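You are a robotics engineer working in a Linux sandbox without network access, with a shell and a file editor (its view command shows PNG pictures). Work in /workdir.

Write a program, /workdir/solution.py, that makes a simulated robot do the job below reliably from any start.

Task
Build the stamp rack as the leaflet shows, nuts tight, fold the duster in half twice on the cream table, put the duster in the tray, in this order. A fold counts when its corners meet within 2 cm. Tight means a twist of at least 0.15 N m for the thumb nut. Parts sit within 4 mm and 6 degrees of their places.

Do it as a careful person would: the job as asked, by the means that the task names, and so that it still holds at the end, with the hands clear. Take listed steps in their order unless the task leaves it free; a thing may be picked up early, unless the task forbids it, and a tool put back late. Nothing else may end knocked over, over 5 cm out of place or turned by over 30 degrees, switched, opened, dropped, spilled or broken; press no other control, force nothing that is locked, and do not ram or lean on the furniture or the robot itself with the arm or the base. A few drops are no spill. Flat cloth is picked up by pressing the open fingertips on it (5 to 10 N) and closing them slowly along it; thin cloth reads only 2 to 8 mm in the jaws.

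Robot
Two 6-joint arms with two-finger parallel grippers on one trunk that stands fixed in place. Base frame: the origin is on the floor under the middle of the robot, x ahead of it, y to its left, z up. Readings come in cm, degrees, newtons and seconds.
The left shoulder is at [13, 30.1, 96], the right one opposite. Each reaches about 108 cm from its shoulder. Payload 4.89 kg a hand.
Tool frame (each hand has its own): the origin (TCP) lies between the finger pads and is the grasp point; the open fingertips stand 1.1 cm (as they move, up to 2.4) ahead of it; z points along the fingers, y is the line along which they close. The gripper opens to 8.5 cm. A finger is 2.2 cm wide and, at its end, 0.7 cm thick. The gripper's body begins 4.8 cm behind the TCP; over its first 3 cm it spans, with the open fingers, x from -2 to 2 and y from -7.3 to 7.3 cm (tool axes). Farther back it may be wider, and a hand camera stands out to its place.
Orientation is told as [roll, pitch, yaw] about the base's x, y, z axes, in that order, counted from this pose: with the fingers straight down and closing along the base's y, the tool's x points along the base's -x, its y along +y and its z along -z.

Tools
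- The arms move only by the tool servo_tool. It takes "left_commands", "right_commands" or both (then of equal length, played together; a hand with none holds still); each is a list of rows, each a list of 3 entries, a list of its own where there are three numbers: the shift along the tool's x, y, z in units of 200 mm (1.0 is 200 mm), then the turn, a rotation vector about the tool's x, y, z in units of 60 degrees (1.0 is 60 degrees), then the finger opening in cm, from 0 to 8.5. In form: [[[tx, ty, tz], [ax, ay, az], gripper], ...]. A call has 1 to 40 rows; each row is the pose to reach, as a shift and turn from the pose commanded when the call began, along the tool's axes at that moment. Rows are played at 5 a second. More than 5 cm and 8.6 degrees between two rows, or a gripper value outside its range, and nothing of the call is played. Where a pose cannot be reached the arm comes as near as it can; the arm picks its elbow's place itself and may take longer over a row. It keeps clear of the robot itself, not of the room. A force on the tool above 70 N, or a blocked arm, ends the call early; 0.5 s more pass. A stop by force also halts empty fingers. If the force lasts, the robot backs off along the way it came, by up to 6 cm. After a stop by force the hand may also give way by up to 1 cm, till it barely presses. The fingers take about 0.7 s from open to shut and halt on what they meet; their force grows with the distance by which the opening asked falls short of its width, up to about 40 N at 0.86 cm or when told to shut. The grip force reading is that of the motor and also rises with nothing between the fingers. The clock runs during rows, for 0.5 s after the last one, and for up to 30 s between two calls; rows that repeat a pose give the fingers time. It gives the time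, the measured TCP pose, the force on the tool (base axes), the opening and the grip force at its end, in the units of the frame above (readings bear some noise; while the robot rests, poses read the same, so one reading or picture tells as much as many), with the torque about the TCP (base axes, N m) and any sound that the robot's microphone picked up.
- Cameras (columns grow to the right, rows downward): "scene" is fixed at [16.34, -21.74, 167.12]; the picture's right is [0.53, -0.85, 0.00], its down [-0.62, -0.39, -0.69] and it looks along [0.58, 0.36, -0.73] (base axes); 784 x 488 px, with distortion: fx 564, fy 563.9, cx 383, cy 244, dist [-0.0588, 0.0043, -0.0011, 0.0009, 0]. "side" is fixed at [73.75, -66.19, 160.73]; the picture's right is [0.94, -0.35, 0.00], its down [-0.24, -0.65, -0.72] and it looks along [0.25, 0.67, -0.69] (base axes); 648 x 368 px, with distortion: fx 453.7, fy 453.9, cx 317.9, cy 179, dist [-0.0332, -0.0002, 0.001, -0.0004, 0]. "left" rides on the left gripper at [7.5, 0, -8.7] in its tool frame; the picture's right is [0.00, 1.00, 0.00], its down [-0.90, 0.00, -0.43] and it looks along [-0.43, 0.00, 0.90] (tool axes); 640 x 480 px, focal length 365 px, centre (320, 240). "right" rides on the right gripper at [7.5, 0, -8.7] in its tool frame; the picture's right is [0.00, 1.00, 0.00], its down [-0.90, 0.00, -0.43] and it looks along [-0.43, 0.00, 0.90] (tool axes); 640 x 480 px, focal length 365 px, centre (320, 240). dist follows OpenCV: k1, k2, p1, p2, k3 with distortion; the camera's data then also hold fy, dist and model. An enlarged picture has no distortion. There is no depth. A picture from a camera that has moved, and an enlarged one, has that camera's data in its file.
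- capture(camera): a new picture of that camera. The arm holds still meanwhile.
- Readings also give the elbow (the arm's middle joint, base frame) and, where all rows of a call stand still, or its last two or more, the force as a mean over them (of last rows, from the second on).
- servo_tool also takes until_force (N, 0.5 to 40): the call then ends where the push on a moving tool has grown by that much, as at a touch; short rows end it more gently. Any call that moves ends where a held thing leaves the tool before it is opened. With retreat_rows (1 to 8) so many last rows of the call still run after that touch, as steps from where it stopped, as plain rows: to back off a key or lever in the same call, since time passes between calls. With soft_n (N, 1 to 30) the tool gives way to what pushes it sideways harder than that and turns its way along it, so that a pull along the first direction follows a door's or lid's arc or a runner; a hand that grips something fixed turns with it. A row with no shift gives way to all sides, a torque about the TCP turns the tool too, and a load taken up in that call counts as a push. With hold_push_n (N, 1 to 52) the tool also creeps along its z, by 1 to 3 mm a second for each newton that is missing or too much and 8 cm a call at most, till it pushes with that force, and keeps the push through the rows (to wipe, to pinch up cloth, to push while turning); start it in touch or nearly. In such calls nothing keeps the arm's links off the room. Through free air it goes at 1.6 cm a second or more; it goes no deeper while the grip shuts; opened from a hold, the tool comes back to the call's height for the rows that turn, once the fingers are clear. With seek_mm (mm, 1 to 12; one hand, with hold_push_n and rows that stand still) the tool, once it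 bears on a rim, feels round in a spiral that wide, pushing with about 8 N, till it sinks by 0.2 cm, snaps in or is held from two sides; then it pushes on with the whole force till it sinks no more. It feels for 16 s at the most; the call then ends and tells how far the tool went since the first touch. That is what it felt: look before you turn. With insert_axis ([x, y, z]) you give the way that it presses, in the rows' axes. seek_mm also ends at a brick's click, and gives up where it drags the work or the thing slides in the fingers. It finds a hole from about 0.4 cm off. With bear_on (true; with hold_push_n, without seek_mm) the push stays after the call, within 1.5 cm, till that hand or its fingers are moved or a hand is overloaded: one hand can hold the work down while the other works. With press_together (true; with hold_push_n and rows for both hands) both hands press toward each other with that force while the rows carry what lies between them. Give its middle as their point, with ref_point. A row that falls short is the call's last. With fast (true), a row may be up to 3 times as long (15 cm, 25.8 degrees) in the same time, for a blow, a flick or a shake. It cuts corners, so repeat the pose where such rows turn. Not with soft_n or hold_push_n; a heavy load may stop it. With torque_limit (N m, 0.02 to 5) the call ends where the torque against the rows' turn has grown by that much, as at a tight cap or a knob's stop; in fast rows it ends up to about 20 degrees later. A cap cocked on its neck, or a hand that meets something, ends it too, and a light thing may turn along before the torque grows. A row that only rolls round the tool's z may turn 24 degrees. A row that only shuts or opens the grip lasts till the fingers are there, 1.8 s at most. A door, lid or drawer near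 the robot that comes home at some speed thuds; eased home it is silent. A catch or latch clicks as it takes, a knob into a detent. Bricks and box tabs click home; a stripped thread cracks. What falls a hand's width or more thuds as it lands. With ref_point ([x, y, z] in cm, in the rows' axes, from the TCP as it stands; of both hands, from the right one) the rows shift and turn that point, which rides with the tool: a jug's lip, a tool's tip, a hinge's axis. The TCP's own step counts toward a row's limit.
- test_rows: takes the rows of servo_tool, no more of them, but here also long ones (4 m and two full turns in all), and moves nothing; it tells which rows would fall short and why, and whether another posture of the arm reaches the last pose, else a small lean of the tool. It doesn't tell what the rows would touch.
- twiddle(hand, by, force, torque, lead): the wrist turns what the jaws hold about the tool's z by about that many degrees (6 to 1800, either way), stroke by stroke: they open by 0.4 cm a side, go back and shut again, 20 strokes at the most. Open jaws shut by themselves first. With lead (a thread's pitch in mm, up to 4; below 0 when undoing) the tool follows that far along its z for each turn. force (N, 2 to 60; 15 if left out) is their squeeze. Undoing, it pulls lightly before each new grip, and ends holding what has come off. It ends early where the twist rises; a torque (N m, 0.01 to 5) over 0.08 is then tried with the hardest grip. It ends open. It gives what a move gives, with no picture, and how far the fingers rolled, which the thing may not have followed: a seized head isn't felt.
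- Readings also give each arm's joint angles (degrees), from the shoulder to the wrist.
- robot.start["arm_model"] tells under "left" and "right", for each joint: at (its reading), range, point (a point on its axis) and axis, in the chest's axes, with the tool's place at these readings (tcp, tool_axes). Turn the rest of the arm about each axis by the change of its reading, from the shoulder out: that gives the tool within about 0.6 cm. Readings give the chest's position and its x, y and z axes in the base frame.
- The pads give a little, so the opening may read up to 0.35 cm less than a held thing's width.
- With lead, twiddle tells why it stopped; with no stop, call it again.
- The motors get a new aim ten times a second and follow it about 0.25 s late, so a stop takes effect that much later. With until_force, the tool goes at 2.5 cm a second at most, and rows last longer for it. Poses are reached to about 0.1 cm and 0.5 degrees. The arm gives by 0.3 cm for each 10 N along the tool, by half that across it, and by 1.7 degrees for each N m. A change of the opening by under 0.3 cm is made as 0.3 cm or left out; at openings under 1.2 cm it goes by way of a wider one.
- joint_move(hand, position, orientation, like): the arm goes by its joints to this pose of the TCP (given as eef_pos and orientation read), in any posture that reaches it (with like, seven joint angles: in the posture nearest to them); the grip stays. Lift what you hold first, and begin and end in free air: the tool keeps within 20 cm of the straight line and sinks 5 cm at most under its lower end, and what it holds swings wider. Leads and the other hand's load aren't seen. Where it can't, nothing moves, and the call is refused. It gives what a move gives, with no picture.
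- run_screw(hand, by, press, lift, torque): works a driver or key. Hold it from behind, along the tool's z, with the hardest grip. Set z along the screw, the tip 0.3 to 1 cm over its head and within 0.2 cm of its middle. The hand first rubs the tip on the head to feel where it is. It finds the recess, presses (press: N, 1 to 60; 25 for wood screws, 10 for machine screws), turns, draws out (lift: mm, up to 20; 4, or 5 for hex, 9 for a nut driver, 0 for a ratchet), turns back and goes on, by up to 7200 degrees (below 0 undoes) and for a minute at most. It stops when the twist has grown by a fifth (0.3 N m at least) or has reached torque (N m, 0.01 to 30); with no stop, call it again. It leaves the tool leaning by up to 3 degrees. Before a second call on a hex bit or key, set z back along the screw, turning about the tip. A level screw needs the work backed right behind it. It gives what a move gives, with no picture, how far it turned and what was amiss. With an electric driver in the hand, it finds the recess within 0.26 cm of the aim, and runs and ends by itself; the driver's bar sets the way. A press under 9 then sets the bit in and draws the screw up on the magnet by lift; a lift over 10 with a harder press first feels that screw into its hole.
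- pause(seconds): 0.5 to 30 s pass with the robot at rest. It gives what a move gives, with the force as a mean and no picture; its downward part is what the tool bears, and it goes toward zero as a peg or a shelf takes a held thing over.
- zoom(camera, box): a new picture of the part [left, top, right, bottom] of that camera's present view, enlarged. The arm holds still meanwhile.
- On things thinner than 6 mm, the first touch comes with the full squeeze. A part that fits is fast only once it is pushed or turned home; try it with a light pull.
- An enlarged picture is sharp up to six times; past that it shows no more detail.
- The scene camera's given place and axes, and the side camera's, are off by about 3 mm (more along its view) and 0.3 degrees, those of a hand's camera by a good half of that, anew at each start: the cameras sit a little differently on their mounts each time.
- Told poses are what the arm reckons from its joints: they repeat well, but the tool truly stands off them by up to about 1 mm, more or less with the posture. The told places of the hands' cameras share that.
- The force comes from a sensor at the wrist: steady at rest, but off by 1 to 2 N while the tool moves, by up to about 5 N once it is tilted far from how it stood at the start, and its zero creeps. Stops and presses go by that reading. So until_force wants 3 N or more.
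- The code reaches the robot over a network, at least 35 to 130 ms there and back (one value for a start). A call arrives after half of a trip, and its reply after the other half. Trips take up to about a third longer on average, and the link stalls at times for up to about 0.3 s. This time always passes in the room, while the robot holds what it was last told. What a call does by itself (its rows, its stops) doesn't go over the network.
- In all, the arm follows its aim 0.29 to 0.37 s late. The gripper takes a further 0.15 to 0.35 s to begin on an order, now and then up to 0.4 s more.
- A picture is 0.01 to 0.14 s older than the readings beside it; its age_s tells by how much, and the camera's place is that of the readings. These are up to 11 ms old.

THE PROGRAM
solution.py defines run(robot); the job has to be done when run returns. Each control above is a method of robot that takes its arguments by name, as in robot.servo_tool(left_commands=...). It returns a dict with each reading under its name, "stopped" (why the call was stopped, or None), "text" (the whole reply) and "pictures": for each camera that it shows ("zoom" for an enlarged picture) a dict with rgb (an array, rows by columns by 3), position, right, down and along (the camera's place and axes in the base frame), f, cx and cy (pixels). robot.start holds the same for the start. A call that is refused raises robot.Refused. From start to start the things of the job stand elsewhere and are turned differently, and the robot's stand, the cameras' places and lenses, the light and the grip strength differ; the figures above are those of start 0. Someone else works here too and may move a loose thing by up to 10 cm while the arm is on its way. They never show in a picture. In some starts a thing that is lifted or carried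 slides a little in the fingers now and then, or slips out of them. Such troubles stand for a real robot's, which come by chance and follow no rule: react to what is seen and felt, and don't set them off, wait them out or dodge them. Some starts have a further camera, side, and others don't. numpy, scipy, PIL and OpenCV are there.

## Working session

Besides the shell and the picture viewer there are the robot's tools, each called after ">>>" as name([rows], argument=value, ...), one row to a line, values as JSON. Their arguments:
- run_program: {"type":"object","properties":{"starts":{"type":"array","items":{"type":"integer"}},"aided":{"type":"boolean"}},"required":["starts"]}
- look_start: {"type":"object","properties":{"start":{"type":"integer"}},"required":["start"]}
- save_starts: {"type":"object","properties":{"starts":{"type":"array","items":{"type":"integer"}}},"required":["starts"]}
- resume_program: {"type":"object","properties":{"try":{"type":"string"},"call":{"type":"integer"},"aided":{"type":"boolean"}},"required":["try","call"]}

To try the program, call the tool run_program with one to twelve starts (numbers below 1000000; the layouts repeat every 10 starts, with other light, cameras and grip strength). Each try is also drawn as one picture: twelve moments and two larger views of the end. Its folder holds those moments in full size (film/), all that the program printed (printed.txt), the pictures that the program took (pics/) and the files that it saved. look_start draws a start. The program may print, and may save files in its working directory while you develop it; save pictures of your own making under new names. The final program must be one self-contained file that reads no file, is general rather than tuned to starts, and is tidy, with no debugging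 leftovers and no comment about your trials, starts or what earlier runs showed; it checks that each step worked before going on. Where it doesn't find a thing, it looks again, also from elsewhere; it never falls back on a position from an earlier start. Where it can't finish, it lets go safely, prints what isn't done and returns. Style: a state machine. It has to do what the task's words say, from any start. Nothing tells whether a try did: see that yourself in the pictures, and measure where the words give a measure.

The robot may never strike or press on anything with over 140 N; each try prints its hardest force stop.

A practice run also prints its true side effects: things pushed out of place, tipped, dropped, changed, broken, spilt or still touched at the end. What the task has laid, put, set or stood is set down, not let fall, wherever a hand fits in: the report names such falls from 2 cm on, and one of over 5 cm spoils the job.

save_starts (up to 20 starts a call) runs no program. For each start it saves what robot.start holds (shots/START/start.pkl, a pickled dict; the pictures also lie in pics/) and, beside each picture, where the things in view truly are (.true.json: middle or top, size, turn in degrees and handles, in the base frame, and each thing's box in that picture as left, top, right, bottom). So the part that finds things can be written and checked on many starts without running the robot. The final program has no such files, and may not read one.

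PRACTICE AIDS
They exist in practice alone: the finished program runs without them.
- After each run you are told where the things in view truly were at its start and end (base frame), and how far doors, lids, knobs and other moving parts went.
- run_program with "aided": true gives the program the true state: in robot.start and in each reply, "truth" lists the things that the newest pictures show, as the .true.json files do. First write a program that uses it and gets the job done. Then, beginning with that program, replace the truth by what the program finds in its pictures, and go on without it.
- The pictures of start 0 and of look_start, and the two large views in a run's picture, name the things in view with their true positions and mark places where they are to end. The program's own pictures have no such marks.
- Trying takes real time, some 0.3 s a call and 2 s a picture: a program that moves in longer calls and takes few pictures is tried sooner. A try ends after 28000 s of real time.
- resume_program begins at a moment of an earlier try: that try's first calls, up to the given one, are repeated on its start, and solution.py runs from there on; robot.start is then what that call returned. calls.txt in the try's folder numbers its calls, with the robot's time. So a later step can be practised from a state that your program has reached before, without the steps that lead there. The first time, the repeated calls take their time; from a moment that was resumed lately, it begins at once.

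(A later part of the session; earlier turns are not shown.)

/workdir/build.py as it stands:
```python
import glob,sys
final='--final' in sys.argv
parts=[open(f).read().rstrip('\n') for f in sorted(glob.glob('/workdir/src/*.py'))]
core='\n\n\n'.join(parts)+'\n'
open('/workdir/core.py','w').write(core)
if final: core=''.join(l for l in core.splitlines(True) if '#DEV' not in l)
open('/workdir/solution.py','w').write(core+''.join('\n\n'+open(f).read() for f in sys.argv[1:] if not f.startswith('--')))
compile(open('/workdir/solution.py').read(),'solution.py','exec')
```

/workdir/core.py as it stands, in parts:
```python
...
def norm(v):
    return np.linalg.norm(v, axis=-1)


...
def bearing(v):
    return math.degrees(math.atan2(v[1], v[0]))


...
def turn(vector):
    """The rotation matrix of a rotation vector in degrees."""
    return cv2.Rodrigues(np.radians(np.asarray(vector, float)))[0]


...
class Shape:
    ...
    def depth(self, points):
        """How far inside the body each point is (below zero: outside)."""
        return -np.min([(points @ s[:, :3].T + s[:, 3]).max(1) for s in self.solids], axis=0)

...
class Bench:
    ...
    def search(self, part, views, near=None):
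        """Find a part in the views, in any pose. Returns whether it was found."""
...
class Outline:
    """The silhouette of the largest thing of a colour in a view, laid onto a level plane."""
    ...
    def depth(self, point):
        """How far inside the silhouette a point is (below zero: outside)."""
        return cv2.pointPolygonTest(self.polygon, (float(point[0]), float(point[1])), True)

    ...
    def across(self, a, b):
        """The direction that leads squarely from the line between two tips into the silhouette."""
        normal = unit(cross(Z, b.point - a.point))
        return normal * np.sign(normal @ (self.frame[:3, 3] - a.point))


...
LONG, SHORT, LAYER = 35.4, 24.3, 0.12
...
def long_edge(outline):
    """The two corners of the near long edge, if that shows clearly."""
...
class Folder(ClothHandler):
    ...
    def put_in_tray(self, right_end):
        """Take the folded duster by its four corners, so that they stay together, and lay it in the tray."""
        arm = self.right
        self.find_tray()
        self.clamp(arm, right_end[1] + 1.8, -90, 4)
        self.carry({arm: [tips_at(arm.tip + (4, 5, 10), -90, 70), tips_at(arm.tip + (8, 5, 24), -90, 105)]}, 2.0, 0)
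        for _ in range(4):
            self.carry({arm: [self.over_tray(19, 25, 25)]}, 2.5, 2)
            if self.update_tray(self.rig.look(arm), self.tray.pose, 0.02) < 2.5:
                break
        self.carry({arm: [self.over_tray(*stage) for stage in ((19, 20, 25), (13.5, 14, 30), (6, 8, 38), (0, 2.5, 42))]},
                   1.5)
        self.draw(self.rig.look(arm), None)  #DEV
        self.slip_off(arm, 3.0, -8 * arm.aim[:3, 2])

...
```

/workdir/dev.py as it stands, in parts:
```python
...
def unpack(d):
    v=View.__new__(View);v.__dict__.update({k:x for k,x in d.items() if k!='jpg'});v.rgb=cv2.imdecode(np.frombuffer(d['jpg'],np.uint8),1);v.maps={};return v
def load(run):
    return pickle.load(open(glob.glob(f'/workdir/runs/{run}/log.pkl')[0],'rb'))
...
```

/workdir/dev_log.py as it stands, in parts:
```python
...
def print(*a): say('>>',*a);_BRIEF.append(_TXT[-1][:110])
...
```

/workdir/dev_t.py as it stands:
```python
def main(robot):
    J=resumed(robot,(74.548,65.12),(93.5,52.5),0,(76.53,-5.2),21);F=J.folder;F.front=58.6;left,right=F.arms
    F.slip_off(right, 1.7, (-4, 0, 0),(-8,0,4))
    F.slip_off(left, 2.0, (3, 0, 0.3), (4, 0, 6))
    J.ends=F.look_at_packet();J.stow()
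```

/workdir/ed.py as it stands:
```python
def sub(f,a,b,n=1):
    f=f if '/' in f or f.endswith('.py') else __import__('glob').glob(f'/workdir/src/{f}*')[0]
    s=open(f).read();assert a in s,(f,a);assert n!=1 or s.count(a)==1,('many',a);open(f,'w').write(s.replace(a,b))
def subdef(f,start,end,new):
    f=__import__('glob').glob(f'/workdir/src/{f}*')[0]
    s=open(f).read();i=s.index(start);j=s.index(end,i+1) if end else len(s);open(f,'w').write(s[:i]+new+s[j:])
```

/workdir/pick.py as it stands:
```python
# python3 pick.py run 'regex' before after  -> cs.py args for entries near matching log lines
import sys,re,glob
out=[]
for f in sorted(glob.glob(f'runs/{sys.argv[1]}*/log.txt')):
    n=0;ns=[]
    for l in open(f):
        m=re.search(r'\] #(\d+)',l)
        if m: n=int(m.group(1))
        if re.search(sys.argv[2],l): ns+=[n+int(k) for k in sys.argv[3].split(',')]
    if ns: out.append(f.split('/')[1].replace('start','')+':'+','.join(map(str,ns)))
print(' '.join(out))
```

View /workdir/tmp/a.png

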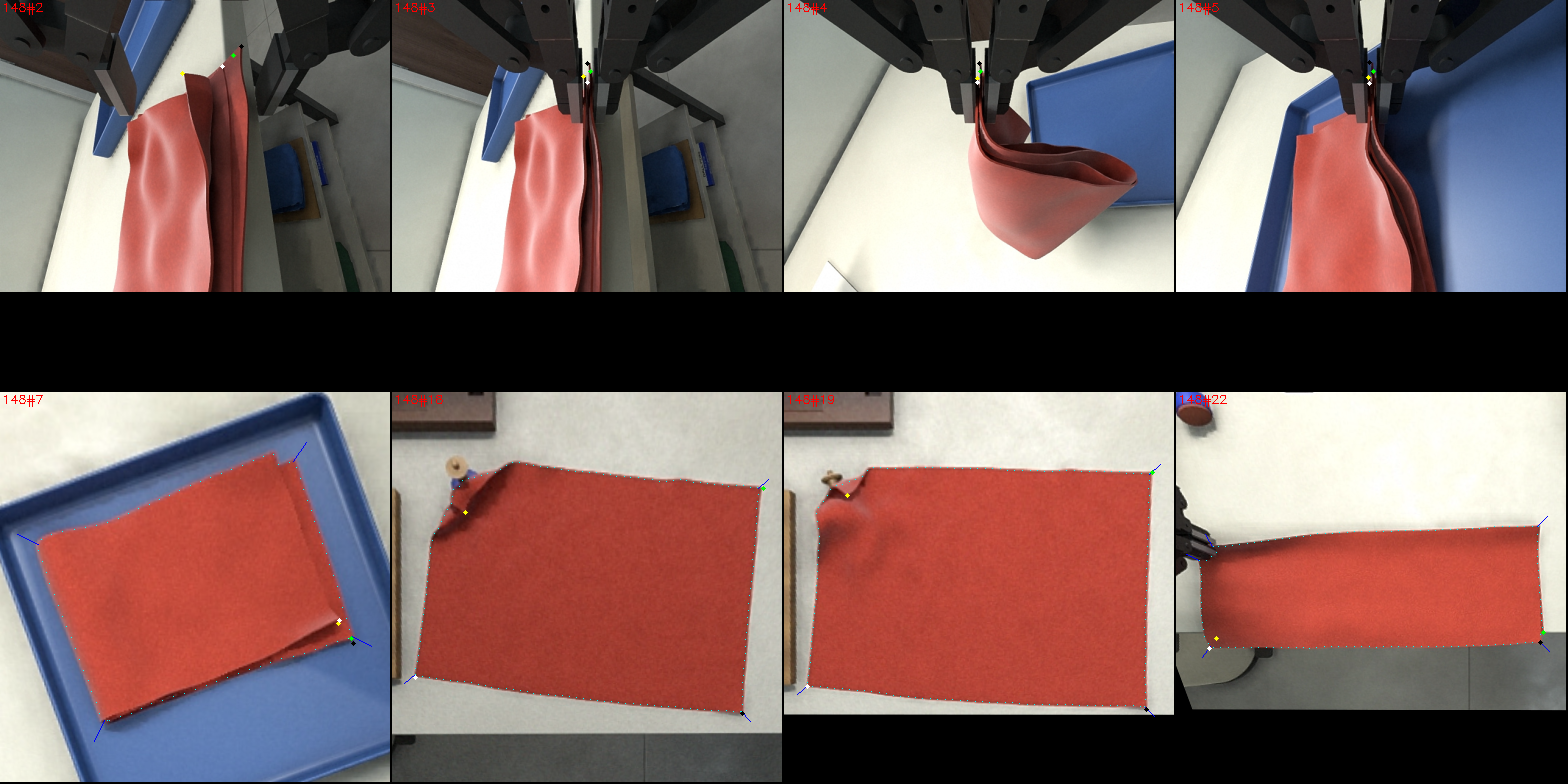

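```bash
cd /workdir && export PYTHONPATH=$PYTHONPATH:/workdir && python3 - <<'E'
from ed import *
sub('85','-90, 105)]}, 2.0, 0)','-90, 115)]}, 2.0, 100)')
E
python3 build.py dev_log.py dev_c.py dev_t.py
```

```text
(no output)
```

>>> resume_program(try="042_start148", call=132, aided=true)

```text
start 148: the program ran to its end; ended at 283 s after 16 calls; force stops 0; side effects: duster is still touched; picture: runs/046_start148/film.png
truly, at the start (base frame, cm): stamp rack base middle [94.6, 53.1, 75.1], turned -90.0 degrees; small ink pad middle [90.1, 70.1, 74.8], turned -88.0 degrees; rack post middle [81.5, 74.0, 80.0], turned -90.0 degrees; rack post middle [81.5, 56.0, 80.0], turned -90.0 degrees; slotted bar middle [67.5, 65.0, 76.9], turned -90.0 degrees; round stamp middle [80.5, 65.0, 78.5], turned -90.0 degrees; round stamp middle [76.0, 50.6, 76.9], turned -86.0 degrees; round stamp middle [80.5, 69.6, 78.5], turned -90.0 degrees; thumb nut middle [91.9, 79.8, 74.7], turned -64.0 degrees; thumb nut middle [60.9, 66.4, 74.7], turned 48.0 degrees; stamp knob middle [68.1, 79.3, 75.1], turned 76.0 degrees; stamp knob middle [74.0, 65.0, 76.7], turned 90.0 degrees; stamp knob middle [84.4, 82.6, 75.1], turned -4.0 degrees; duster middle [78.7, 22.1, 76.0], its own corners [[72.4, 17.9, 74.1], [71.4, 27.4, 75.8], [83.4, 24.0, 74.1], [86.2, 13.7, 74.1]], 31% lying open; cream table top [98.5, 34.0, 74.0], turned -90.0 degrees; duster tray top [76.2, -5.1, 74.4], turned -70.0 degrees
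truly, at the end (base frame, cm): stamp rack base middle [94.6, 53.1, 75.1], turned -90.0 degrees; small ink pad middle [90.1, 70.1, 74.8], turned -88.0 degrees; rack post middle [81.5, 74.0, 80.0], turned -90.0 degrees; rack post middle [81.5, 56.0, 80.0], turned -90.0 degrees; slotted bar middle [67.5, 65.0, 76.9], turned -90.0 degrees; round stamp middle [80.5, 65.0, 78.5], turned -90.0 degrees; round stamp middle [83.2, 49.3, 75.6], turned 109.0 degrees; round stamp middle [80.5, 69.6, 78.5], turned -90.0 degrees; thumb nut middle [91.9, 79.8, 74.7], turned -64.0 degrees; thumb nut middle [60.9, 66.4, 74.7], turned 48.0 degrees; stamp knob middle [68.1, 79.3, 75.1], turned 76.0 degrees; stamp knob middle [74.0, 65.0, 76.7], turned 90.0 degrees; stamp knob middle [84.4, 82.6, 75.1], turned -4.0 degrees; duster middle [68.0, 21.3, 92.4], its own corners [[65.0, 17.0, 97.7], [64.0, 18.1, 97.5], [65.0, 17.7, 97.9], [63.7, 17.7, 97.1]], 12% lying open; cream table top [98.5, 34.0, 74.0], turned -90.0 degrees; duster tray top [76.2, -5.1, 74.4], turned -70.0 degrees
[6 264s] >> packet 219 17.8x12.8 [0.9 1.3 1.5 2.1 2.9 3.2]
.py", line 2190, in carry
    self.rig.follow(self.rig.together(ways, step, rest=rest))
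    ~~~~~~~~~~~~~~~^^^^^^^^^^^^^^^^^^^^^^^^^^^^^^^^^^^^^^^^^^
  File "solution.py", line 535, in follow
    raise Setback(f"the hand stopped on its way ({stopped})")
<run_path>.Setback: the hand stopped on its way (stopped in row 15 (right hand): the arm was blocked; the commanded pose is now the measured one)

[16 282s] >> END real 53 pics 4
```

```bash
cd /workdir && export PYTHONPATH=$PYTHONPATH:/workdir && python3 cs.py -5 $(python3 pick.py 043_start157 '>> (view 24|smoothed|strip|packet)' 0) $(python3 pick.py 043_start157 '>> (strip)' 1) $(python3 pick.py 043_start15[23] '>> (view 2|strip|packet)' 0,2); grep -A45 '>> view 24' runs/043_start157/log.txt | grep -v carry | cut -c1-150
```

```text
[540 886s] >> view 24 846 35.5x24.8 [23.1 23.9 33.8 35.5 41.8 41.9]
[540 886s] == smooth
[543 898s] pressed left [-0.7  3.1  7.7] [81.5  39.18 76.32] right [-0.7 -1.1  7.9] [78.77  9.36 76.27]
[546 904s] #103 area 738 35.5x22.9 ([[60.1, 44.1, 74.7], [56.9, 8.9, 74.0], [81.1, 7.3, 75.0], [84.1, 42.0, 75.4]], 1.0)
[548 906s] #104 area 594 35.5x18.7 ([[60.1, 44.1, 74.7], [56.9, 8.9, 74.0], [81.1, 7.3, 75.0], [84.1, 42.0, 75.4]], 1.0)
[550 908s] #105 area 853 35.8x24.8 ([[60.1, 44.1, 74.7], [56.9, 8.9, 74.0], [81.1, 7.3, 75.0], [84.1, 42.0, 75.4]], 1.0)
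[550 908s] >> smoothed 24 853 35.8x24.8 [24.1 24.3 34.8 35.4 42.4 42.9]
[550 908s] == fold_once
[552 913s] #106 area 365 24.9x23.6 ([[60.1, 44.1, 74.7], [56.9, 8.9, 74.0], [81.1, 7.3, 75.0], [84.1, 42.0, 75.4]], 1.0)
[553 913s] #107 area 361 24.8x23.6 ([[60.1, 44.1, 74.7], [56.9, 8.9, 74.0], [81.1, 7.3, 75.0], [84.1, 42.0, 75.4]], 1.0)
[555 916s] touch left [ 0.6 -0.5  0.6] [0.12 0.09 0.03] [ 0.01  0.02 -0.02] [-0.19  0.12  0.  ] right [0.4 0.3 1.6] [-0.03  0.07  0.01] [0.   0.   0.0
[556 923s] pinched left 0.24 [ 1.1 -1.   7.7] [72.37 41.01 76.55] 0 right 0.24 [1.5 0.4 8.6] [69.12  9.83 76.59] 0
[559 929s] taut 32.21 3.25 31.67
[560 930s] last 8.60 1.20
[567 946s] #108 area 426 36.1x12.6 ([[56.4, 42.5, 74.3], [57.6, 7.5, 74.3], [58.2, 7.4, 74.1], [57.7, 43.0, 73.6]], 0.49)
[567 946s] >> strip 426 36.1x12.6 [ 0.6  1.6 35.  35.1 35.5 35.6]
[567 946s] ends [-1.06 -2.25] [35.87]
[567 946s] == fold_twice
[570 952s] #109 - ([[56.4, 42.5, 74.3], [57.6, 7.5, 74.3], [58.2, 7.4, 74.1], [57.7, 43.0, 73.6]], 0.49)
[572 956s] clamped 5 0.32 [5.4 1.9 4.9]
[573 956s] #110 - ([[56.5, 42.5, 75.9], [57.6, 7.5, 74.3], [58.2, 7.4, 74.1], [57.6, 42.9, 74.9]], 0.5)
[576 963s] #111 - ([[58.0, 13.6, 80.1], [57.6, 7.5, 74.4], [58.2, 7.4, 74.1], [59.2, 12.6, 79.4]], 0.29)
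[578 965s] #112 - ([[58.2, 8.8, 77.1], [57.6, 7.5, 74.3], [58.2, 7.4, 74.1], [59.4, 7.8, 76.3]], 0.26)
[584 977s] #113 area 220 17.9x12.9 ([[58.5, 7.3, 74.4], [57.7, 7.4, 74.2], [58.2, 7.4, 74.1], [59.0, 7.3, 75.6]], 0.26)
[584 977s] >> packet 220 17.9x12.9 [0.4 0.5 0.8 1.3 1.7 1.9]
[584 977s] == stow
[586 981s] tray [79.65 -9.58 76.  ] 3.00 1.00
[586 981s] #114 - ([[58.5, 7.3, 74.4], [57.7, 7.4, 74.2], [58.2, 7.4, 74.1], [59.0, 7.3, 75.6]], 0.26)
[589 987s] #115 - ([[58.5, 7.3, 74.4], [57.7, 7.4, 74.2], [58.2, 7.4, 74.1], [59.0, 7.3, 75.6]], 0.26)
[591 991s] clamped 0 0.48 [1.7 1.6 5.6]
```

View /workdir/tmp/a.png

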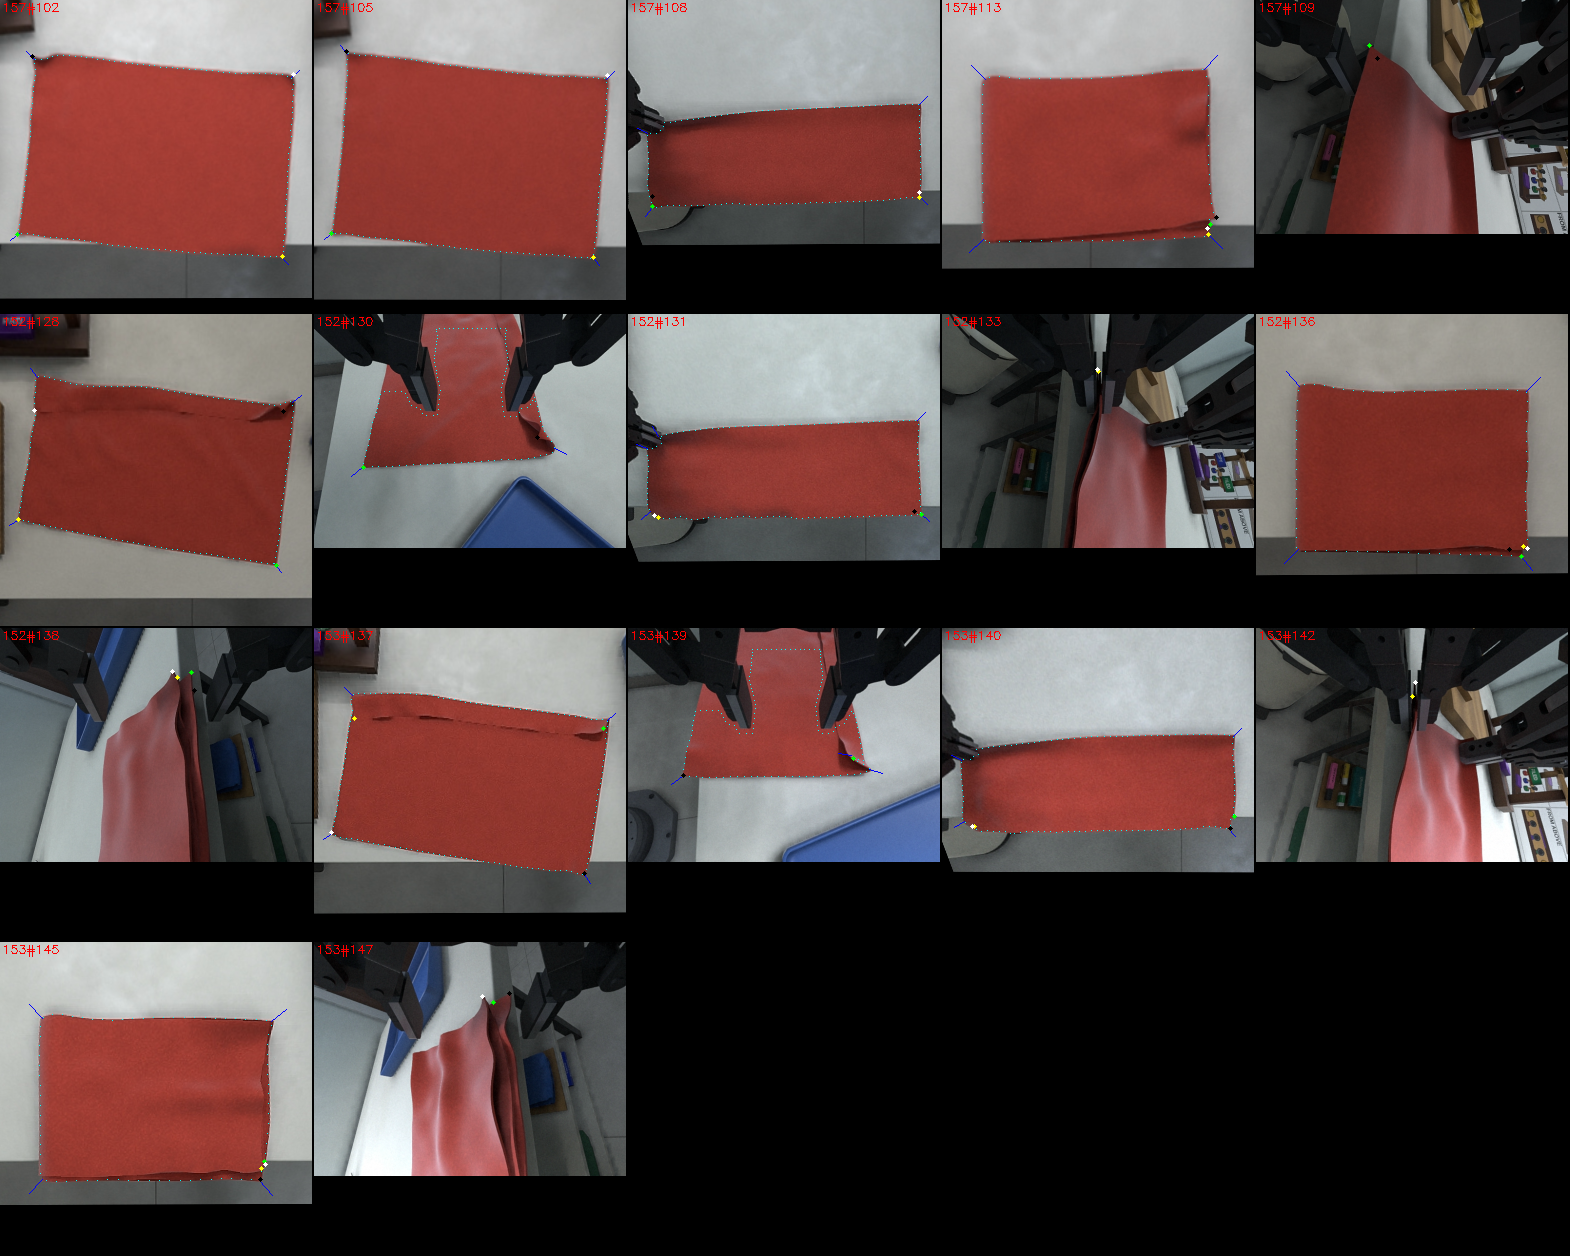

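```bash
cd /workdir && export PYTHONPATH=$PYTHONPATH:/workdir && cp tmp/src043/85_fold.py src/ && cat > tmp/bias.py <<'E'
from dev import *
import re
R={k:[] for k in('strip','packet','tray')}
for f in sorted(sum([glob.glob(f'runs/{r}_*/log.txt') for r in sys.argv[1:]],[])):
    L=None;rec={}
    for l in open(f):
        m=re.search(r'#(\d+) .*\((\[\[.*\]\]),',l)
        if m: tr=np.array(eval(m.group(2)));n=int(m.group(1))
        m=re.search(r'>> (view|smoothed) (\d+) (\d+)',l)
        if m:
            o=np.argsort(tr[:,0]);nl,nr=sorted(o[:2],key=lambda i:-tr[i,1]);fl,fr=sorted(o[2:],key=lambda i:-tr[i,1]);order=[fr,nr,nl,fl];v=m.group(1)[0]+m.group(3);h=tr[order,2]-74.1
        m=re.search(r'>> (strip|packet|tray) (\d+) (\S+)',l)
        if m:
            c=tr[order];k=m.group(1)
            if k=='strip': rec={k:np.array([c[0]-c[1],c[3]-c[2]])}
            elif k=='packet': rec[k]=c-c[:2].mean(0)*(1,1,0)-74.1*Z
            else:
                L=L or load(f.split('/')[1]);a=bearing(np.array(L[n]['truth']['centre'])-c.mean(0))-55
                rec[k]=(c-c[:2].mean(0)*(1,1,0)-74.5*Z)@turn(Z*a)
                if np.abs(rec[k]).max()<3:
                    for q in R:R[q].append(rec[q])
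                    print(f[5:8],f[14:17],v,'h',h[[0,3]].round(1),'strip dx',rec['strip'][:,0].round(1),'top p',rec['packet'][3].round(1),'t',rec['tray'][3].round(1),'g %.1f'%max(norm(a-b) for a,b in itertools.combinations(c,2)))
for k in R: print(k);print(np.c_[np.mean(R[k],0),np.std(R[k],0)])
E
python3 tmp/bias.py 039 040 041 042 043
```

```text
039 112 s838 h [0. 0.] strip dx [0.3 0.6] top p [-0.2 -0.1  0.4] t [0.1 0.1 0.5] g 0.6
039 114 s844 h [0.8 0.2] strip dx [0.2 0.7] top p [ 0.  -0.5  0.8] t [ 0.1 -0.3  1. ] g 1.2
039 115 s852 h [1.2 0.1] strip dx [ 0.6 -0.2] top p [-0.5  0.2  0.5] t [-0.3  0.3  0.6] g 0.8
039 116 s836 h [0.  0.2] strip dx [0.3 0.4] top p [ 0.  -0.1  0.8] t [ 0.7 -0.   1. ] g 1.2
039 118 s812 h [0.  1.7] strip dx [0.5 1.6] top p [1.  0.4 0.8] t [1.2 0.5 0.7] g 1.6
039 119 s851 h [0.  1.3] strip dx [0.9 0.9] top p [ 0.  -0.2  1.1] t [ 0.5 -0.2  1.2] g 1.3
040 120 s850 h [1.1 1.2] strip dx [1.1 0.5] top p [-0.5  0.5  1.2] t [0.2 0.5 1.3] g 2.6
040 120 s854 h [1.8 0. ] strip dx [ 0.2 -0.1] top p [-1.   0.7  0.4] t [-0.9  1.1  0.9] g 1.7
040 122 s839 h [1.1 0. ] strip dx [0.5 0.5] top p [ 0.4 -0.   0.8] t [0.4 0.4 0.8] g 1.1
040 128 s845 h [0.  0.1] strip dx [0.3 0.3] top p [-0.1  0.8  0.5] t [-0.3  1.   0.6] g 1.2
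041 131 s845 h [0.7 0.4] strip dx [1.3 0.7] top p [-0.6  0.5  0.7] t [0.2 0.4 0.8] g 0.9
041 133 s810 h [1.2 0. ] strip dx [0.2 0.4] top p [ 0.1 -0.7  0.5] t [ 0.1 -0.4  0.6] g 0.8
041 134 s843 h [0.8 0.3] strip dx [1.2 0.7] top p [-0.3  0.3  0.5] t [-0.1  0.   0.6] g 0.7
041 135 v746 h [2.5 3.6] strip dx [0.8 0.8] top p [0.2 0.2 1.3] t [0.5 0.1 1.2] g 1.3
041 136 s836 h [0.  1.7] strip dx [0.6 0.7] top p [0.2 0.4 0.5] t [1.  0.  0.7] g 1.2
041 137 s847 h [0.  0.2] strip dx [0.7 0.8] top p [-0.2  0.5  0.5] t [0.5 0.3 0.6] g 1.0
042 140 v754 h [1.2 1.8] strip dx [0.  0.9] top p [0.6 0.2 1.2] t [0.9 0.2 0.9] g 1.2
042 141 s855 h [0.8 0.1] strip dx [0.8 0.7] top p [-0.2 -0.2  0.7] t [ 0.2 -0.2  0.7] g 0.8
042 142 s853 h [0.  0.1] strip dx [0.2 1. ] top p [0.8 0.1 0.8] t [1.2 0.1 0.7] g 1.5
042 143 s855 h [0.  0.2] strip dx [0.8 0.5] top p [-0.1  0.2  0.7] t [0.2 0.  0.8] g 0.8
042 144 s843 h [0.1 0.3] strip dx [-0.1  0.5] top p [-0.2 -0.1  1. ] t [ 0.1 -0.1  1.1] g 1.1
042 146 s855 h [0. 0.] strip dx [-0.3  0.7] top p [ 0.3 -0.   0.6] t [0.7 0.1 0.6] g 1.1
042 147 v742 h [0.5 0.3] strip dx [0.9 0.9] top p [-0.1  0.5  1.5] t [0.2 0.5 1.4] g 1.5
042 148 s834 h [0.  4.1] strip dx [1.1 1.1] top p [2.2 0.9 2.2] t [1.3 1.  1.9] g 2.5
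042 149 s852 h [0.  0.5] strip dx [0.4 0.7] top p [ 0.4 -0.2  1. ] t [ 0.8 -0.3  1.2] g 1.4
043 152 v718 h [1.5 0.1] strip dx [0.5 0.3] top p [ 0.5 -0.4  1.3] t [ 0.7 -0.4  1.1] g 1.4
043 153 v744 h [2.1 0.6] strip dx [1.6 0. ] top p [0.2 0.6 1.4] t [0.7 0.4 1.4] g 1.7
043 154 s826 h [0.8 0.3] strip dx [0.7 0.8] top p [0.  0.1 0.8] t [ 0.5 -0.   0.9] g 1.0
043 155 v750 h [1.  1.5] strip dx [0.8 0.5] top p [ 0.  -0.5  0.7] t [ 0.3 -0.4  0.7] g 1.0
043 156 v688 h [1.1 1. ] strip dx [0.9 0.8] top p [-0.   0.4  1.2] t [0.5 0.3 1. ] g 1.1
043 157 s853 h [0.9 1.3] strip dx [0.6 1.3] top p [ 1.  -0.1  1.5] t [ 1.4 -0.   1.6] g 2.1
043 158 s817 h [1.  0.4] strip dx [0.5 1.1] top p [ 0.5 -0.9  0.6] t [ 0.5 -0.6  0.5] g 1.1
043 159 s845 h [0.  0.2] strip dx [0.5 0.6] top p [ 0.1 -0.8  0.5] t [ 0.2 -0.8  0.6] g 1.4
strip
[[ 0.59 -0.19 -0.45  0.41  0.61  0.7 ]
 [ 0.66  0.17 -0.27  0.36  0.45  0.46]]
packet
[[ 0.28 -0.03 -0.06  0.16  0.29  0.14]
 [-0.28  0.03  0.14  0.16  0.29  0.51]
 [ 0.21  0.01  0.44  0.5   0.48  0.26]
 [ 0.13  0.07  0.88  0.57  0.45  0.4 ]]
tray
[[ 0.12  0.06  0.    0.18  0.21  0.02]
 [-0.12 -0.06  0.25  0.18  0.21  0.24]
 [ 0.51 -0.06  0.47  0.51  0.49  0.24]
 [ 0.43  0.11  0.92  0.48  0.43  0.33]]
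```

```bash
cd /workdir && export PYTHONPATH=$PYTHONPATH:/workdir && cat > tmp/sm.py <<'E'
from dev import *
import re
for f in sorted(sum([glob.glob(f'runs/{r}_*/log.txt') for r in sys.argv[1:]],[])):
    L=None
    for l in open(f):
        m=re.search(r'#(\d+) .*\((\[\[.*\]\]),',l)
        if m: tr=np.array(eval(m.group(2)));n=int(m.group(1))
        if '>> view' in l: n0,t0=n,tr
        if '>> smoothed' in l:
            L=L or load(f.split('/')[1]);o=Outline(unpack(L[n0]['views'][0]),'red',74.2);e=long_edge(o)
            if not e: continue
            far=sorted(np.argsort(t0[:,0])[2:],key=lambda i:-t0[i,1])
            print(f[14:17],*[ 'depth %.1f h %.1f->%.1f side %.1f->%.1f |'%(o.depth(t.point+SHORT*o.across(*e)),t0[i,2]-74.1,tr[i,2]-74.1,np.sort(norm(t0-t0[i]))[1],np.sort(norm(tr-tr[i]))[1]) for t,i in zip(e,far)])
E
python3 tmp/sm.py 039 040 041 042 043
```

```text
110 depth -1.7 h 1.0->0.9 side 23.4->24.4 | depth -0.7 h 1.1->1.0 side 23.7->23.8 |
112 depth -0.5 h 0.0->0.0 side 24.3->24.3 | depth -0.5 h 0.0->0.0 side 24.5->24.6 |
113 depth -0.2 h 0.3->0.3 side 24.4->24.4 | depth -0.6 h 0.0->0.0 side 24.7->24.8 |
114 depth -0.5 h 0.3->0.2 side 23.8->23.8 | depth -1.7 h 1.0->0.8 side 23.7->24.7 |
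115 depth -0.2 h 0.1->0.1 side 24.4->24.4 | depth -1.1 h 1.6->1.2 side 23.9->24.3 |
116 depth -0.8 h 0.3->0.2 side 23.8->24.0 | depth -1.5 h 0.0->0.0 side 24.7->24.7 |
117 depth -1.3 h 2.0->1.9 side 22.7->22.7 | depth -0.9 h 0.0->0.0 side 24.6->24.7 |
118 depth -2.9 h 1.7->1.7 side 21.6->21.7 | depth -1.2 h 0.0->0.0 side 24.7->24.8 |
119 depth -0.6 h 1.5->1.3 side 23.5->24.2 | depth -0.7 h 0.0->0.0 side 24.7->24.8 |
120 depth -2.8 h 1.7->1.2 side 22.3->23.9 | depth -1.2 h 1.7->1.1 side 23.0->23.7 |
120 depth -0.1 h 0.0->0.0 side 24.5->24.5 | depth -2.0 h 1.5->1.8 side 22.7->23.9 |
121 depth -1.9 h 0.7->0.5 side 23.5->24.2 | depth -0.6 h 1.4->1.1 side 23.3->23.5 |
122 depth -0.2 h 0.0->0.0 side 24.5->24.5 | depth -0.9 h 1.2->1.1 side 23.4->24.1 |
124 depth -1.2 h 0.7->0.4 side 24.3->24.4 | depth -2.4 h 1.1->1.1 side 22.9->22.9 |
124 depth -2.6 h 1.6->1.6 side 20.6->20.6 | depth -1.0 h 1.2->0.7 side 24.1->24.3 |
125 depth -1.3 h 0.9->0.8 side 23.1->23.8 | depth -0.5 h 1.5->1.1 side 23.6->24.0 |
126 depth -0.5 h 1.4->0.7 side 23.8->24.2 | depth -1.4 h 1.0->0.5 side 23.6->24.2 |
127 depth -1.2 h 0.0->0.0 side 24.4->24.4 | depth -2.3 h 0.0->0.0 side 23.2->23.2 |
128 depth -0.6 h 0.1->0.1 side 24.3->24.3 | depth -0.9 h 0.0->0.0 side 24.7->24.8 |
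129 depth -0.4 h 0.0->0.0 side 24.1->24.1 | depth -0.9 h 0.0->0.0 side 24.2->24.2 |
129 depth -0.4 h 0.0->0.0 side 24.1->24.3 | depth -0.9 h 0.0->0.0 side 24.2->24.6 |
131 depth -0.1 h 0.5->0.4 side 24.5->24.5 | depth -0.7 h 1.4->0.7 side 24.2->24.5 |
133 depth -2.2 h 0.0->0.0 side 21.8->22.0 | depth -2.2 h 1.1->1.2 side 23.6->24.0 |
134 depth -0.1 h 1.3->0.3 side 24.2->24.5 | depth -0.6 h 1.3->0.8 side 24.0->24.4 |
136 depth -0.7 h 1.2->1.7 side 23.6->23.8 | depth -1.2 h 0.0->0.0 side 24.7->24.8 |
137 depth -0.4 h 0.2->0.2 side 24.1->24.2 | depth -0.5 h 0.0->0.0 side 24.4->24.4 |
141 depth -0.3 h 0.1->0.1 side 24.2->24.2 | depth -0.3 h 1.1->0.8 side 24.3->24.6 |
142 depth -0.8 h 1.2->0.1 side 23.8->24.5 | depth -0.9 h 0.0->0.0 side 24.1->24.1 |
143 depth -0.5 h 0.4->0.2 side 24.1->24.1 | depth -0.8 h 0.0->0.0 side 24.7->24.7 |
144 depth -1.1 h 0.5->0.3 side 24.4->24.4 | depth -1.3 h 0.3->0.1 side 23.7->23.8 |
145 depth -0.7 h 0.2->0.1 side 24.3->24.3 | depth -1.5 h 1.1->0.8 side 23.2->23.4 |
145 depth -0.7 h 0.1->0.2 side 24.3->24.3 | depth -1.4 h 0.8->0.8 side 23.4->23.4 |
145 depth -0.7 h 0.2->0.2 side 24.3->24.3 | depth -1.6 h 0.8->0.8 side 23.4->23.4 |
145 depth -0.7 h 0.2->0.1 side 24.3->24.3 | depth -1.5 h 0.8->0.8 side 23.4->23.4 |
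145 depth -0.7 h 0.1->0.1 side 24.3->24.3 | depth -1.5 h 0.8->0.8 side 23.4->23.4 |
145 depth -0.7 h 0.1->0.1 side 24.3->24.3 | depth -1.5 h 0.8->0.7 side 23.4->23.4 |
145 depth -0.8 h 0.1->0.1 side 24.3->24.4 | depth -1.7 h 0.7->0.7 side 23.4->23.4 |
145 depth -0.7 h 0.1->0.1 side 24.4->24.4 | depth -1.7 h 0.7->0.7 side 23.4->23.4 |
145 depth -0.6 h 0.1->0.1 side 24.4->24.4 | depth -1.5 h 0.7->0.7 side 23.4->23.4 |
145 depth -0.7 h 0.1->0.1 side 24.4->24.4 | depth -1.7 h 0.7->0.7 side 23.4->23.4 |
145 depth -0.7 h 0.1->0.2 side 24.4->24.4 | depth -1.4 h 0.7->0.7 side 23.4->23.5 |
145 depth -0.7 h 0.2->0.1 side 24.4->24.3 | depth -1.5 h 0.7->0.7 side 23.5->23.5 |
145 depth -0.8 h 0.1->0.1 side 24.3->24.4 | depth -1.6 h 0.7->0.7 side 23.5->23.5 |
146 depth -0.4 h 0.0->0.0 side 24.3->24.4 | depth -0.7 h 0.0->0.0 side 24.5->24.5 |
148 depth -3.9 h 2.4->4.1 side 18.0->20.2 | depth -0.8 h 0.0->0.0 side 24.6->24.8 |
149 depth -0.2 h 0.7->0.5 side 24.2->24.3 | depth -0.6 h 0.0->0.0 side 24.7->24.7 |
154 depth -0.1 h 1.1->0.3 side 24.5->24.5 | depth -0.5 h 1.3->0.8 side 23.9->24.2 |
157 depth -1.0 h 2.1->1.3 side 23.1->24.1 | depth -0.8 h 1.5->0.9 side 23.9->24.3 |
158 depth -0.5 h 0.5->0.4 side 24.1->24.2 | depth -2.2 h 1.2->1.0 side 23.8->24.0 |
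159 depth -0.5 h 0.4->0.2 side 24.0->24.1 | depth -0.2 h 0.3->0.0 side 24.6->24.7 |
```

```bash
cd /workdir && export PYTHONPATH=$PYTHONPATH:/workdir && grep -B9 -A3 'nothing large' runs/043_start156/log.txt | cut -c1-170; grep -B14 'catch_corner: the duster is not in' runs/043_start150/log.txt | cut -c1-170;  grep -B17 '>> tray 275' runs/043_start156/log.txt | cut -c1-170; python3 cs.py -6 $(python3 pick.py 043_start156 'nothing large' -1,0) $(python3 pick.py 043_start150 'catch_corner: the duster is not in' -3,-2,-1,0) $(python3 pick.py 043_start156 '>> tray 275' -7,-5,-4,-3,-2,0)
```

```text
[401 709s] pinched left 0.25 [-1.3  1.   8.5] [68.68 28.05 76.56] 0
[402 711s] carry left 0.25 [-0.5 -0.1 -0.6] 
[403 713s] carry left 0.25 [-0.1 -0.1 -0.4] 
[403 713s] == catch_corner
[404 716s] carry left 0.19 [-0.2 -0.3  1.2] 
[405 716s] hang left [3, 19, 30, 37]
[405 716s] inhand [ 2.36 -0.7  -1.6 ]
[407 720s] #93 - ([[75.8, 11.1, 112.1], [76.2, 6.8, 94.7], [77.8, 15.4, 101.2], [75.7, 15.8, 131.6]], 0.16)
[409 722s] #94 - ([[75.8, 11.1, 112.1], [76.7, 7.0, 94.6], [77.6, 15.5, 101.2], [75.8, 15.8, 131.5]], 0.16)
[409 722s] >> catch_corner: nothing large and red is in sight
[409 722s] == set_duster_down
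[411 731s] carry left 0.19 [-0.2  0.2 -0.6] 
[413 735s] carry 
[458 819s] == catch_corner
[459 822s] carry left 0.15 [-1.4 -0.6  0.4] 
[460 822s] hang left [8, 25, 26, 36]
[460 822s] inhand [ 3.69 -3.85  6.27]
[462 826s] #100 - ([[75.0, 16.8, 105.4], [81.0, 19.7, 95.6], [68.9, 19.8, 106.9], [76.0, 20.4, 123.2]], 0.15)
[464 828s] #101 - ([[75.2, 17.6, 105.4], [81.8, 18.9, 95.7], [69.5, 20.4, 106.8], [76.5, 20.4, 123.1]], 0.16)
[466 830s] #102 - ([[75.0, 16.7, 105.4], [81.0, 20.0, 95.7], [68.8, 18.6, 106.9], [75.8, 20.2, 123.2]], 0.15)
[467 833s] carry left 0.15 [-1.1 -1.6 -0.4] 
[468 836s] caught 0.00 33.14
[469 837s] == catch_corner
[470 838s] carry left 0.15 [-1.6 -1.3 -0.3] 
[471 838s] hang left [8, 25, 26, 36]
[471 838s] inhand [ 3.66 -4.29  6.04]
[472 841s] !! stopped in row 12 (left hand): the held thing left the tool; the commanded pose is now the measured one
[473 844s] >> catch_corner: the duster is not in the fingers
[550 1028s] == stow
[552 1031s] tray [ 78.24 -15.04  76.  ] -12.00 1.00
[552 1031s] #128 - ([[57.4, 2.8, 73.5], [59.6, 10.9, 74.7], [57.5, 2.4, 74.5], [56.4, 2.1, 74.6]], 0.27)
[554 1038s] carry 
[555 1038s] #129 - ([[57.4, 2.8, 73.5], [59.6, 10.9, 74.7], [57.5, 2.4, 74.5], [56.4, 2.1, 74.6]], 0.27)
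[557 1042s] clamped 0 0.37 [ 2.  -0.4  7.5]
[558 1042s] #130 - ([[57.1, 2.8, 75.4], [59.0, 11.1, 74.9], [56.6, 2.7, 75.9], [56.2, 2.2, 76.0]], 0.25)
[559 1046s] carry right 0.31 [-0.6  0.2 -2.1] 
[560 1050s] carry right 0.31 [-0.6  0.3 -1.3] 
[561 1050s] tray [ 78.4  -14.61  76.  ] -9.00 0.63
[561 1050s] #131 - ([[89.0, -8.9, 100.3], [97.6, -8.8, 78.6], [88.8, -9.1, 100.9], [88.4, -9.4, 101.3]], 0.12)
[562 1055s] carry right 0.31 [-0.8 -1.  -1.2] 
[563 1055s] #132 - ([[75.2, -21.5, 77.6], [94.1, -12.2, 75.4], [74.9, -21.7, 78.2], [74.4, -22.0, 78.4]], 0.29)
[565 1059s] carry 
[567 1063s] tray [ 77.58 -15.44  76.  ] -12.00 0.48
[567 1063s] #133 - ([[72.7, -21.7, 74.5], [93.8, -11.7, 77.2], [75.2, -22.4, 77.2], [72.8, -22.7, 75.5]], 0.32)
[567 1063s] #134 area 275 23.9x16.1 ([[72.7, -21.7, 74.5], [93.8, -11.7, 77.2], [75.2, -22.4, 77.2], [72.8, -22.7, 75.5]], 0.32)
[567 1063s] >> tray 275 23.9x16.1 [ 1.4  3.   3.7 21.5 23.5 23.8]
```

View /workdir/tmp/a.png

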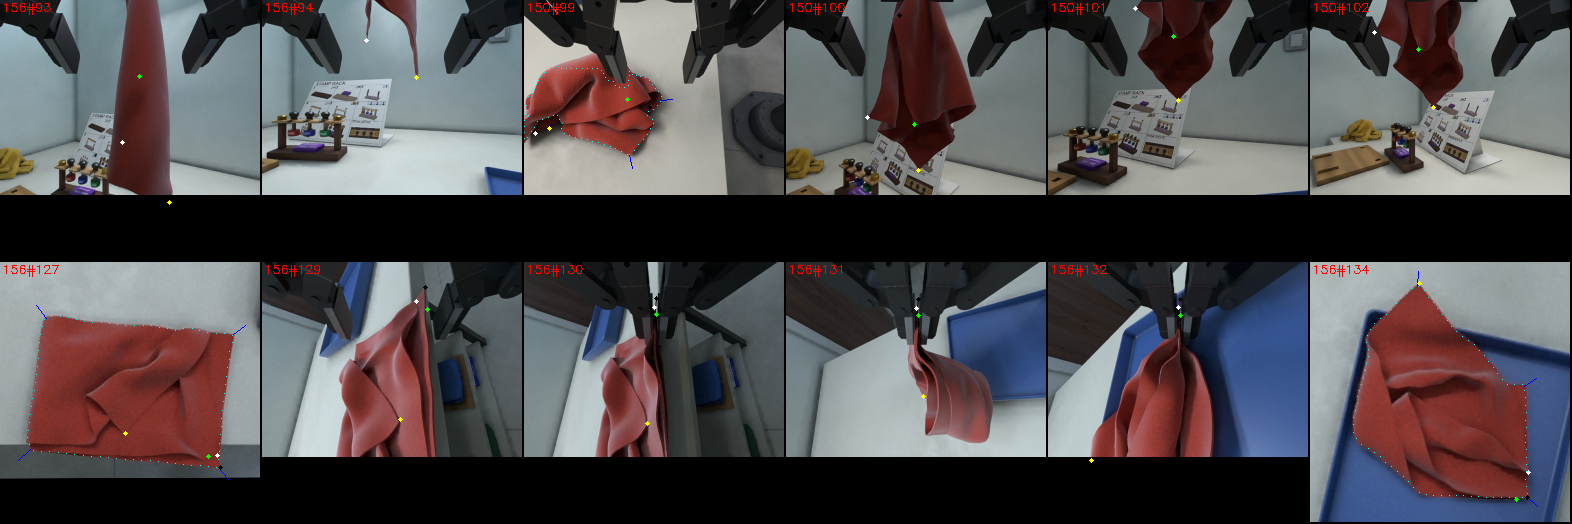

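```bash
cd /workdir && cat > tmp/lay.py <<'E'
import re,glob,sys,numpy as np
for f in sorted(sum([glob.glob(f'runs/{r}_*/log.txt') for r in sys.argv[1:]],[])):
    one=[];out='';k=0;front=0
    for l in open(f):
        m=re.search(r'\] front ([\d.]+)',l)
        if m: front=float(m.group(1))
        m=re.search(r'#(\d+) .*\((\[\[.*\]\]),',l)
        if m: tr=np.array(eval(m.group(2)))
        m=re.search(r'caught (\S+)',l)
        if m and float(m.group(1))>0: one.append(float(m.group(1)))
        if '>> strip' in l:
            c=tr[np.argsort(-tr[:,1])[:2]];c=c[np.argsort(c[:,2])];out+='\n    '*bool(out)+'L(%.1f,%.1f)(%.1f,%.1f)'%(c[0,0]-front,c[0,2]-74.1,c[1,0]-front,c[1,2]-74.1)
        m=re.search(r'clamped (\d+) (\S+)',l)
        if m: out+=' C%s %s'%m.groups();k=2
        m=re.search(r'carry .*right (\S+)',l)
        if m and k: out+=' '+m.group(1);k-=1
        m=re.search(r'>> (packet|tray).* ([\d.]+) *\]',l)
        if m: out+=' %s %s'%(m.group(1)[0],m.group(2))
    if out: print(f[14:17],min(one),out)
E
python3 tmp/lay.py 039 040 041 042 043
```

```text
112 0.16 L(-1.5,-0.5)(-2.1,0.0) C0 0.24 0.24 0.24 p 0.6 C0 0.44 0.44 0.44 t 0.6
113 0.15 L(-1.8,-0.7)(-1.3,-0.6) C0 0.28 0.28 0.28 p 0.8 C0 0.40 0.4 0.25
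114 0.16 L(-1.2,-0.4)(-1.9,-0.4) C0 0.28 0.23 0.23 p 1.3 C0 0.48 0.44 0.44 t 1.2
115 0.16 L(-1.1,-0.3)(-0.9,-0.1) C0 0.32 0.28 0.28 p 1. C0 0.48 0.44 0.44 t 0.8
116 0.14 L(-1.0,-0.2)(-1.4,0.4) C0 0.43 0.32 0.32 p 1.1 C0 0.43 0.4 0.4 t 1.2
117 0.17 L(-1.0,-0.5)(-0.5,0.7) C5 0.24 0.24 0.24 p 3.5 C0 0.19 0.17 0.17
118 0.16 L(-2.0,0.3)(-0.4,0.8) C30 3.78 0.26 0.26 p 1.5 C0 0.61 0.45 0.45 t 1.6
119 0.2 L(-0.8,-1.5)(-1.7,-0.7) C0 1.28 0.29 0.29 p 1.5 C0 0.48 0.4 0.4 t 1.3
120 0.16 L(-1.2,-0.9)(-1.7,0.6) C15 0.48 0.32 0.32 p 3.5 C0 0.60 0.52 0.52 t 2.6
    L(-1.4,-0.5)(-1.3,-0.5) C10 0.52 0.24 0.24 p 2. C0 0.64 0.48 0.48 t 1.7
121 0.15 L(-1.9,-2.0)(0.1,1.2) C0 0.21 0.21 0.21 p 9.9
122 0.2 L(-1.4,-0.8)(-1.9,-0.4) C0 0.28 0.28 0.28 p 1.1 C0 0.48 0.4 0.4 t 1.1
124 0.17 L(-0.4,0.0)(-0.4,0.0) C0 0.20 0.2 0.2 p 7.
    L(-1.9,-0.2)(0.6,0.0) C0 0.17 0.17 0.17 p 9.5
125 0.17 L(-1.1,-0.6)(-1.8,-0.4) C0 0.48 0.25 0.25 p 3.4
127 0.15 L(-1.8,-0.8)(2.5,0.0)
128 0.15 L(-1.9,-0.7)(-1.6,-0.6) C30 0.27 0.24 0.24 p 1. C0 0.45 0.39 0.39 t 1.2
131 0.16 L(-1.2,-0.3)(-1.9,-0.2) C0 0.24 0.24 0.24 p 1.4 C0 0.48 0.4 0.4 t 0.9
132 0.15 L(-1.9,-0.7)(8.5,4.3) C0 0.15
133 0.17 L(-1.8,-0.6)(-1.4,0.0) C0 0.49 0.29 0.29 p 1.3 C0 0.52 0.41 0.41 t 0.8
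134 0.15 L(-1.4,0.1)(-2.1,0.2) C0 0.32 0.25 0.25 p 1.1 C0 0.65 0.4 0.4 t 0.7
135 0.21 L(-1.9,-0.4)(-1.1,-0.2) C0 0.49 0.24 0.24 p 1.4 C0 0.49 0.38 0.38 t 1.3
136 0.16 L(-1.8,-0.6)(-1.1,-0.5) C0 0.32 0.26 0.26 p 0.9 C0 0.51 0.45 0.45 t 1.2
137 0.15 L(-1.1,-0.4)(-1.9,0.3) C5 0.28 0.25 0.25 p 0.9 C0 0.47 0.4 0.4 t 1.
140 0.12 L(-1.0,-0.4)(-1.9,0.5) C10 0.44 0.24 0.24 p 1.5 C0 0.64 0.52 0.52 t 1.2
141 0.16 L(-1.8,-0.5)(-1.1,-0.4) C0 0.24 0.24 0.24 p 0.9 C0 0.48 0.4 0.4 t 0.8
142 0.11 L(-1.1,-0.1)(-2.1,0.1) C0 0.44 0.32 0.32 p 1.4 C0 0.51 0.4 0.4 t 1.5
143 0.16 L(-1.8,-0.5)(-1.3,-0.4) C0 0.29 0.29 0.29 p 0.9 C0 0.56 0.45 0.45 t 0.8
144 0.1 L(-1.2,-0.4)(-1.7,-0.3) C0 0.45 0.24 0.24 p 1.1 C0 0.49 0.38 0.38 t 1.1
146 0.12 L(-1.2,-0.3)(-1.9,0.0) C0 0.52 0.28 0.28 p 0.7 C0 0.44 0.4 0.4 t 1.1
147 0.03 L(-0.9,-0.6)(-1.8,0.5) C5 0.49 0.24 0.24 p 1.7 C0 0.49 0.41 0.41 t 1.5
148 0.12 L(-0.7,-1.5)(-1.8,-0.7) C30 0.53 0.29 0.29 p 3.1 C0 0.55 0.43 0.43 t 2.5
149 0.12 L(-1.3,-0.5)(-2.0,-0.5) C0 0.48 0.33 0.33 p 1.4 C0 0.64 0.48 0.48 t 1.4
150 0.13 L(-2.1,-1.8)(-0.1,0.7)
    L(-1.3,-0.4)(-1.6,0.3)
152 0.16 L(-1.3,-1.1)(-1.6,-0.9) C0 0.36 0.29 0.29 p 1.9 C0 0.44 0.4 0.4 t 1.4
153 0.1 L(-1.2,-1.1)(-1.2,-1.0) C0 0.38 0.28 0.28 p 1.8 C0 0.45 0.38 0.38 t 1.7
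154 0.15 L(-1.2,-0.6)(-2.0,-0.1) C0 0.27 0.27 0.27 p 0.9 C0 0.51 0.39 0.39 t 1.
155 0.16 L(-1.4,-0.5)(-1.9,-0.5) C0 0.29 0.29 0.29 p 1. C0 0.43 0.4 0.4 t 1.
156 0.12 L(-2.0,-0.6)(0.6,0.0) C0 0.31 0.15 0.15 p 9.4 C0 0.37 0.31 0.31 t 23.8
    L(-1.2,-0.5)(-2.0,0.4) C0 0.47 0.25 0.25 p 1.3 C0 0.47 0.4 0.4 t 1.1
157 0.12 L(-0.8,-0.5)(-2.1,0.2) C5 0.32 0.24 0.24 p 1.9 C0 0.48 0.4 0.4 t 2.1
158 0.15 L(-1.5,-0.3)(-0.4,0.0) C25 0.23 0.23 0.23 p 1.6 C0 0.46 0.42 0.42 t 1.1
159 0.14 L(-1.3,-0.9)(-1.9,-0.8) C0 0.25 0.25 0.25 p 1.5 C0 0.40 0.36 0.36 t 1.4
```

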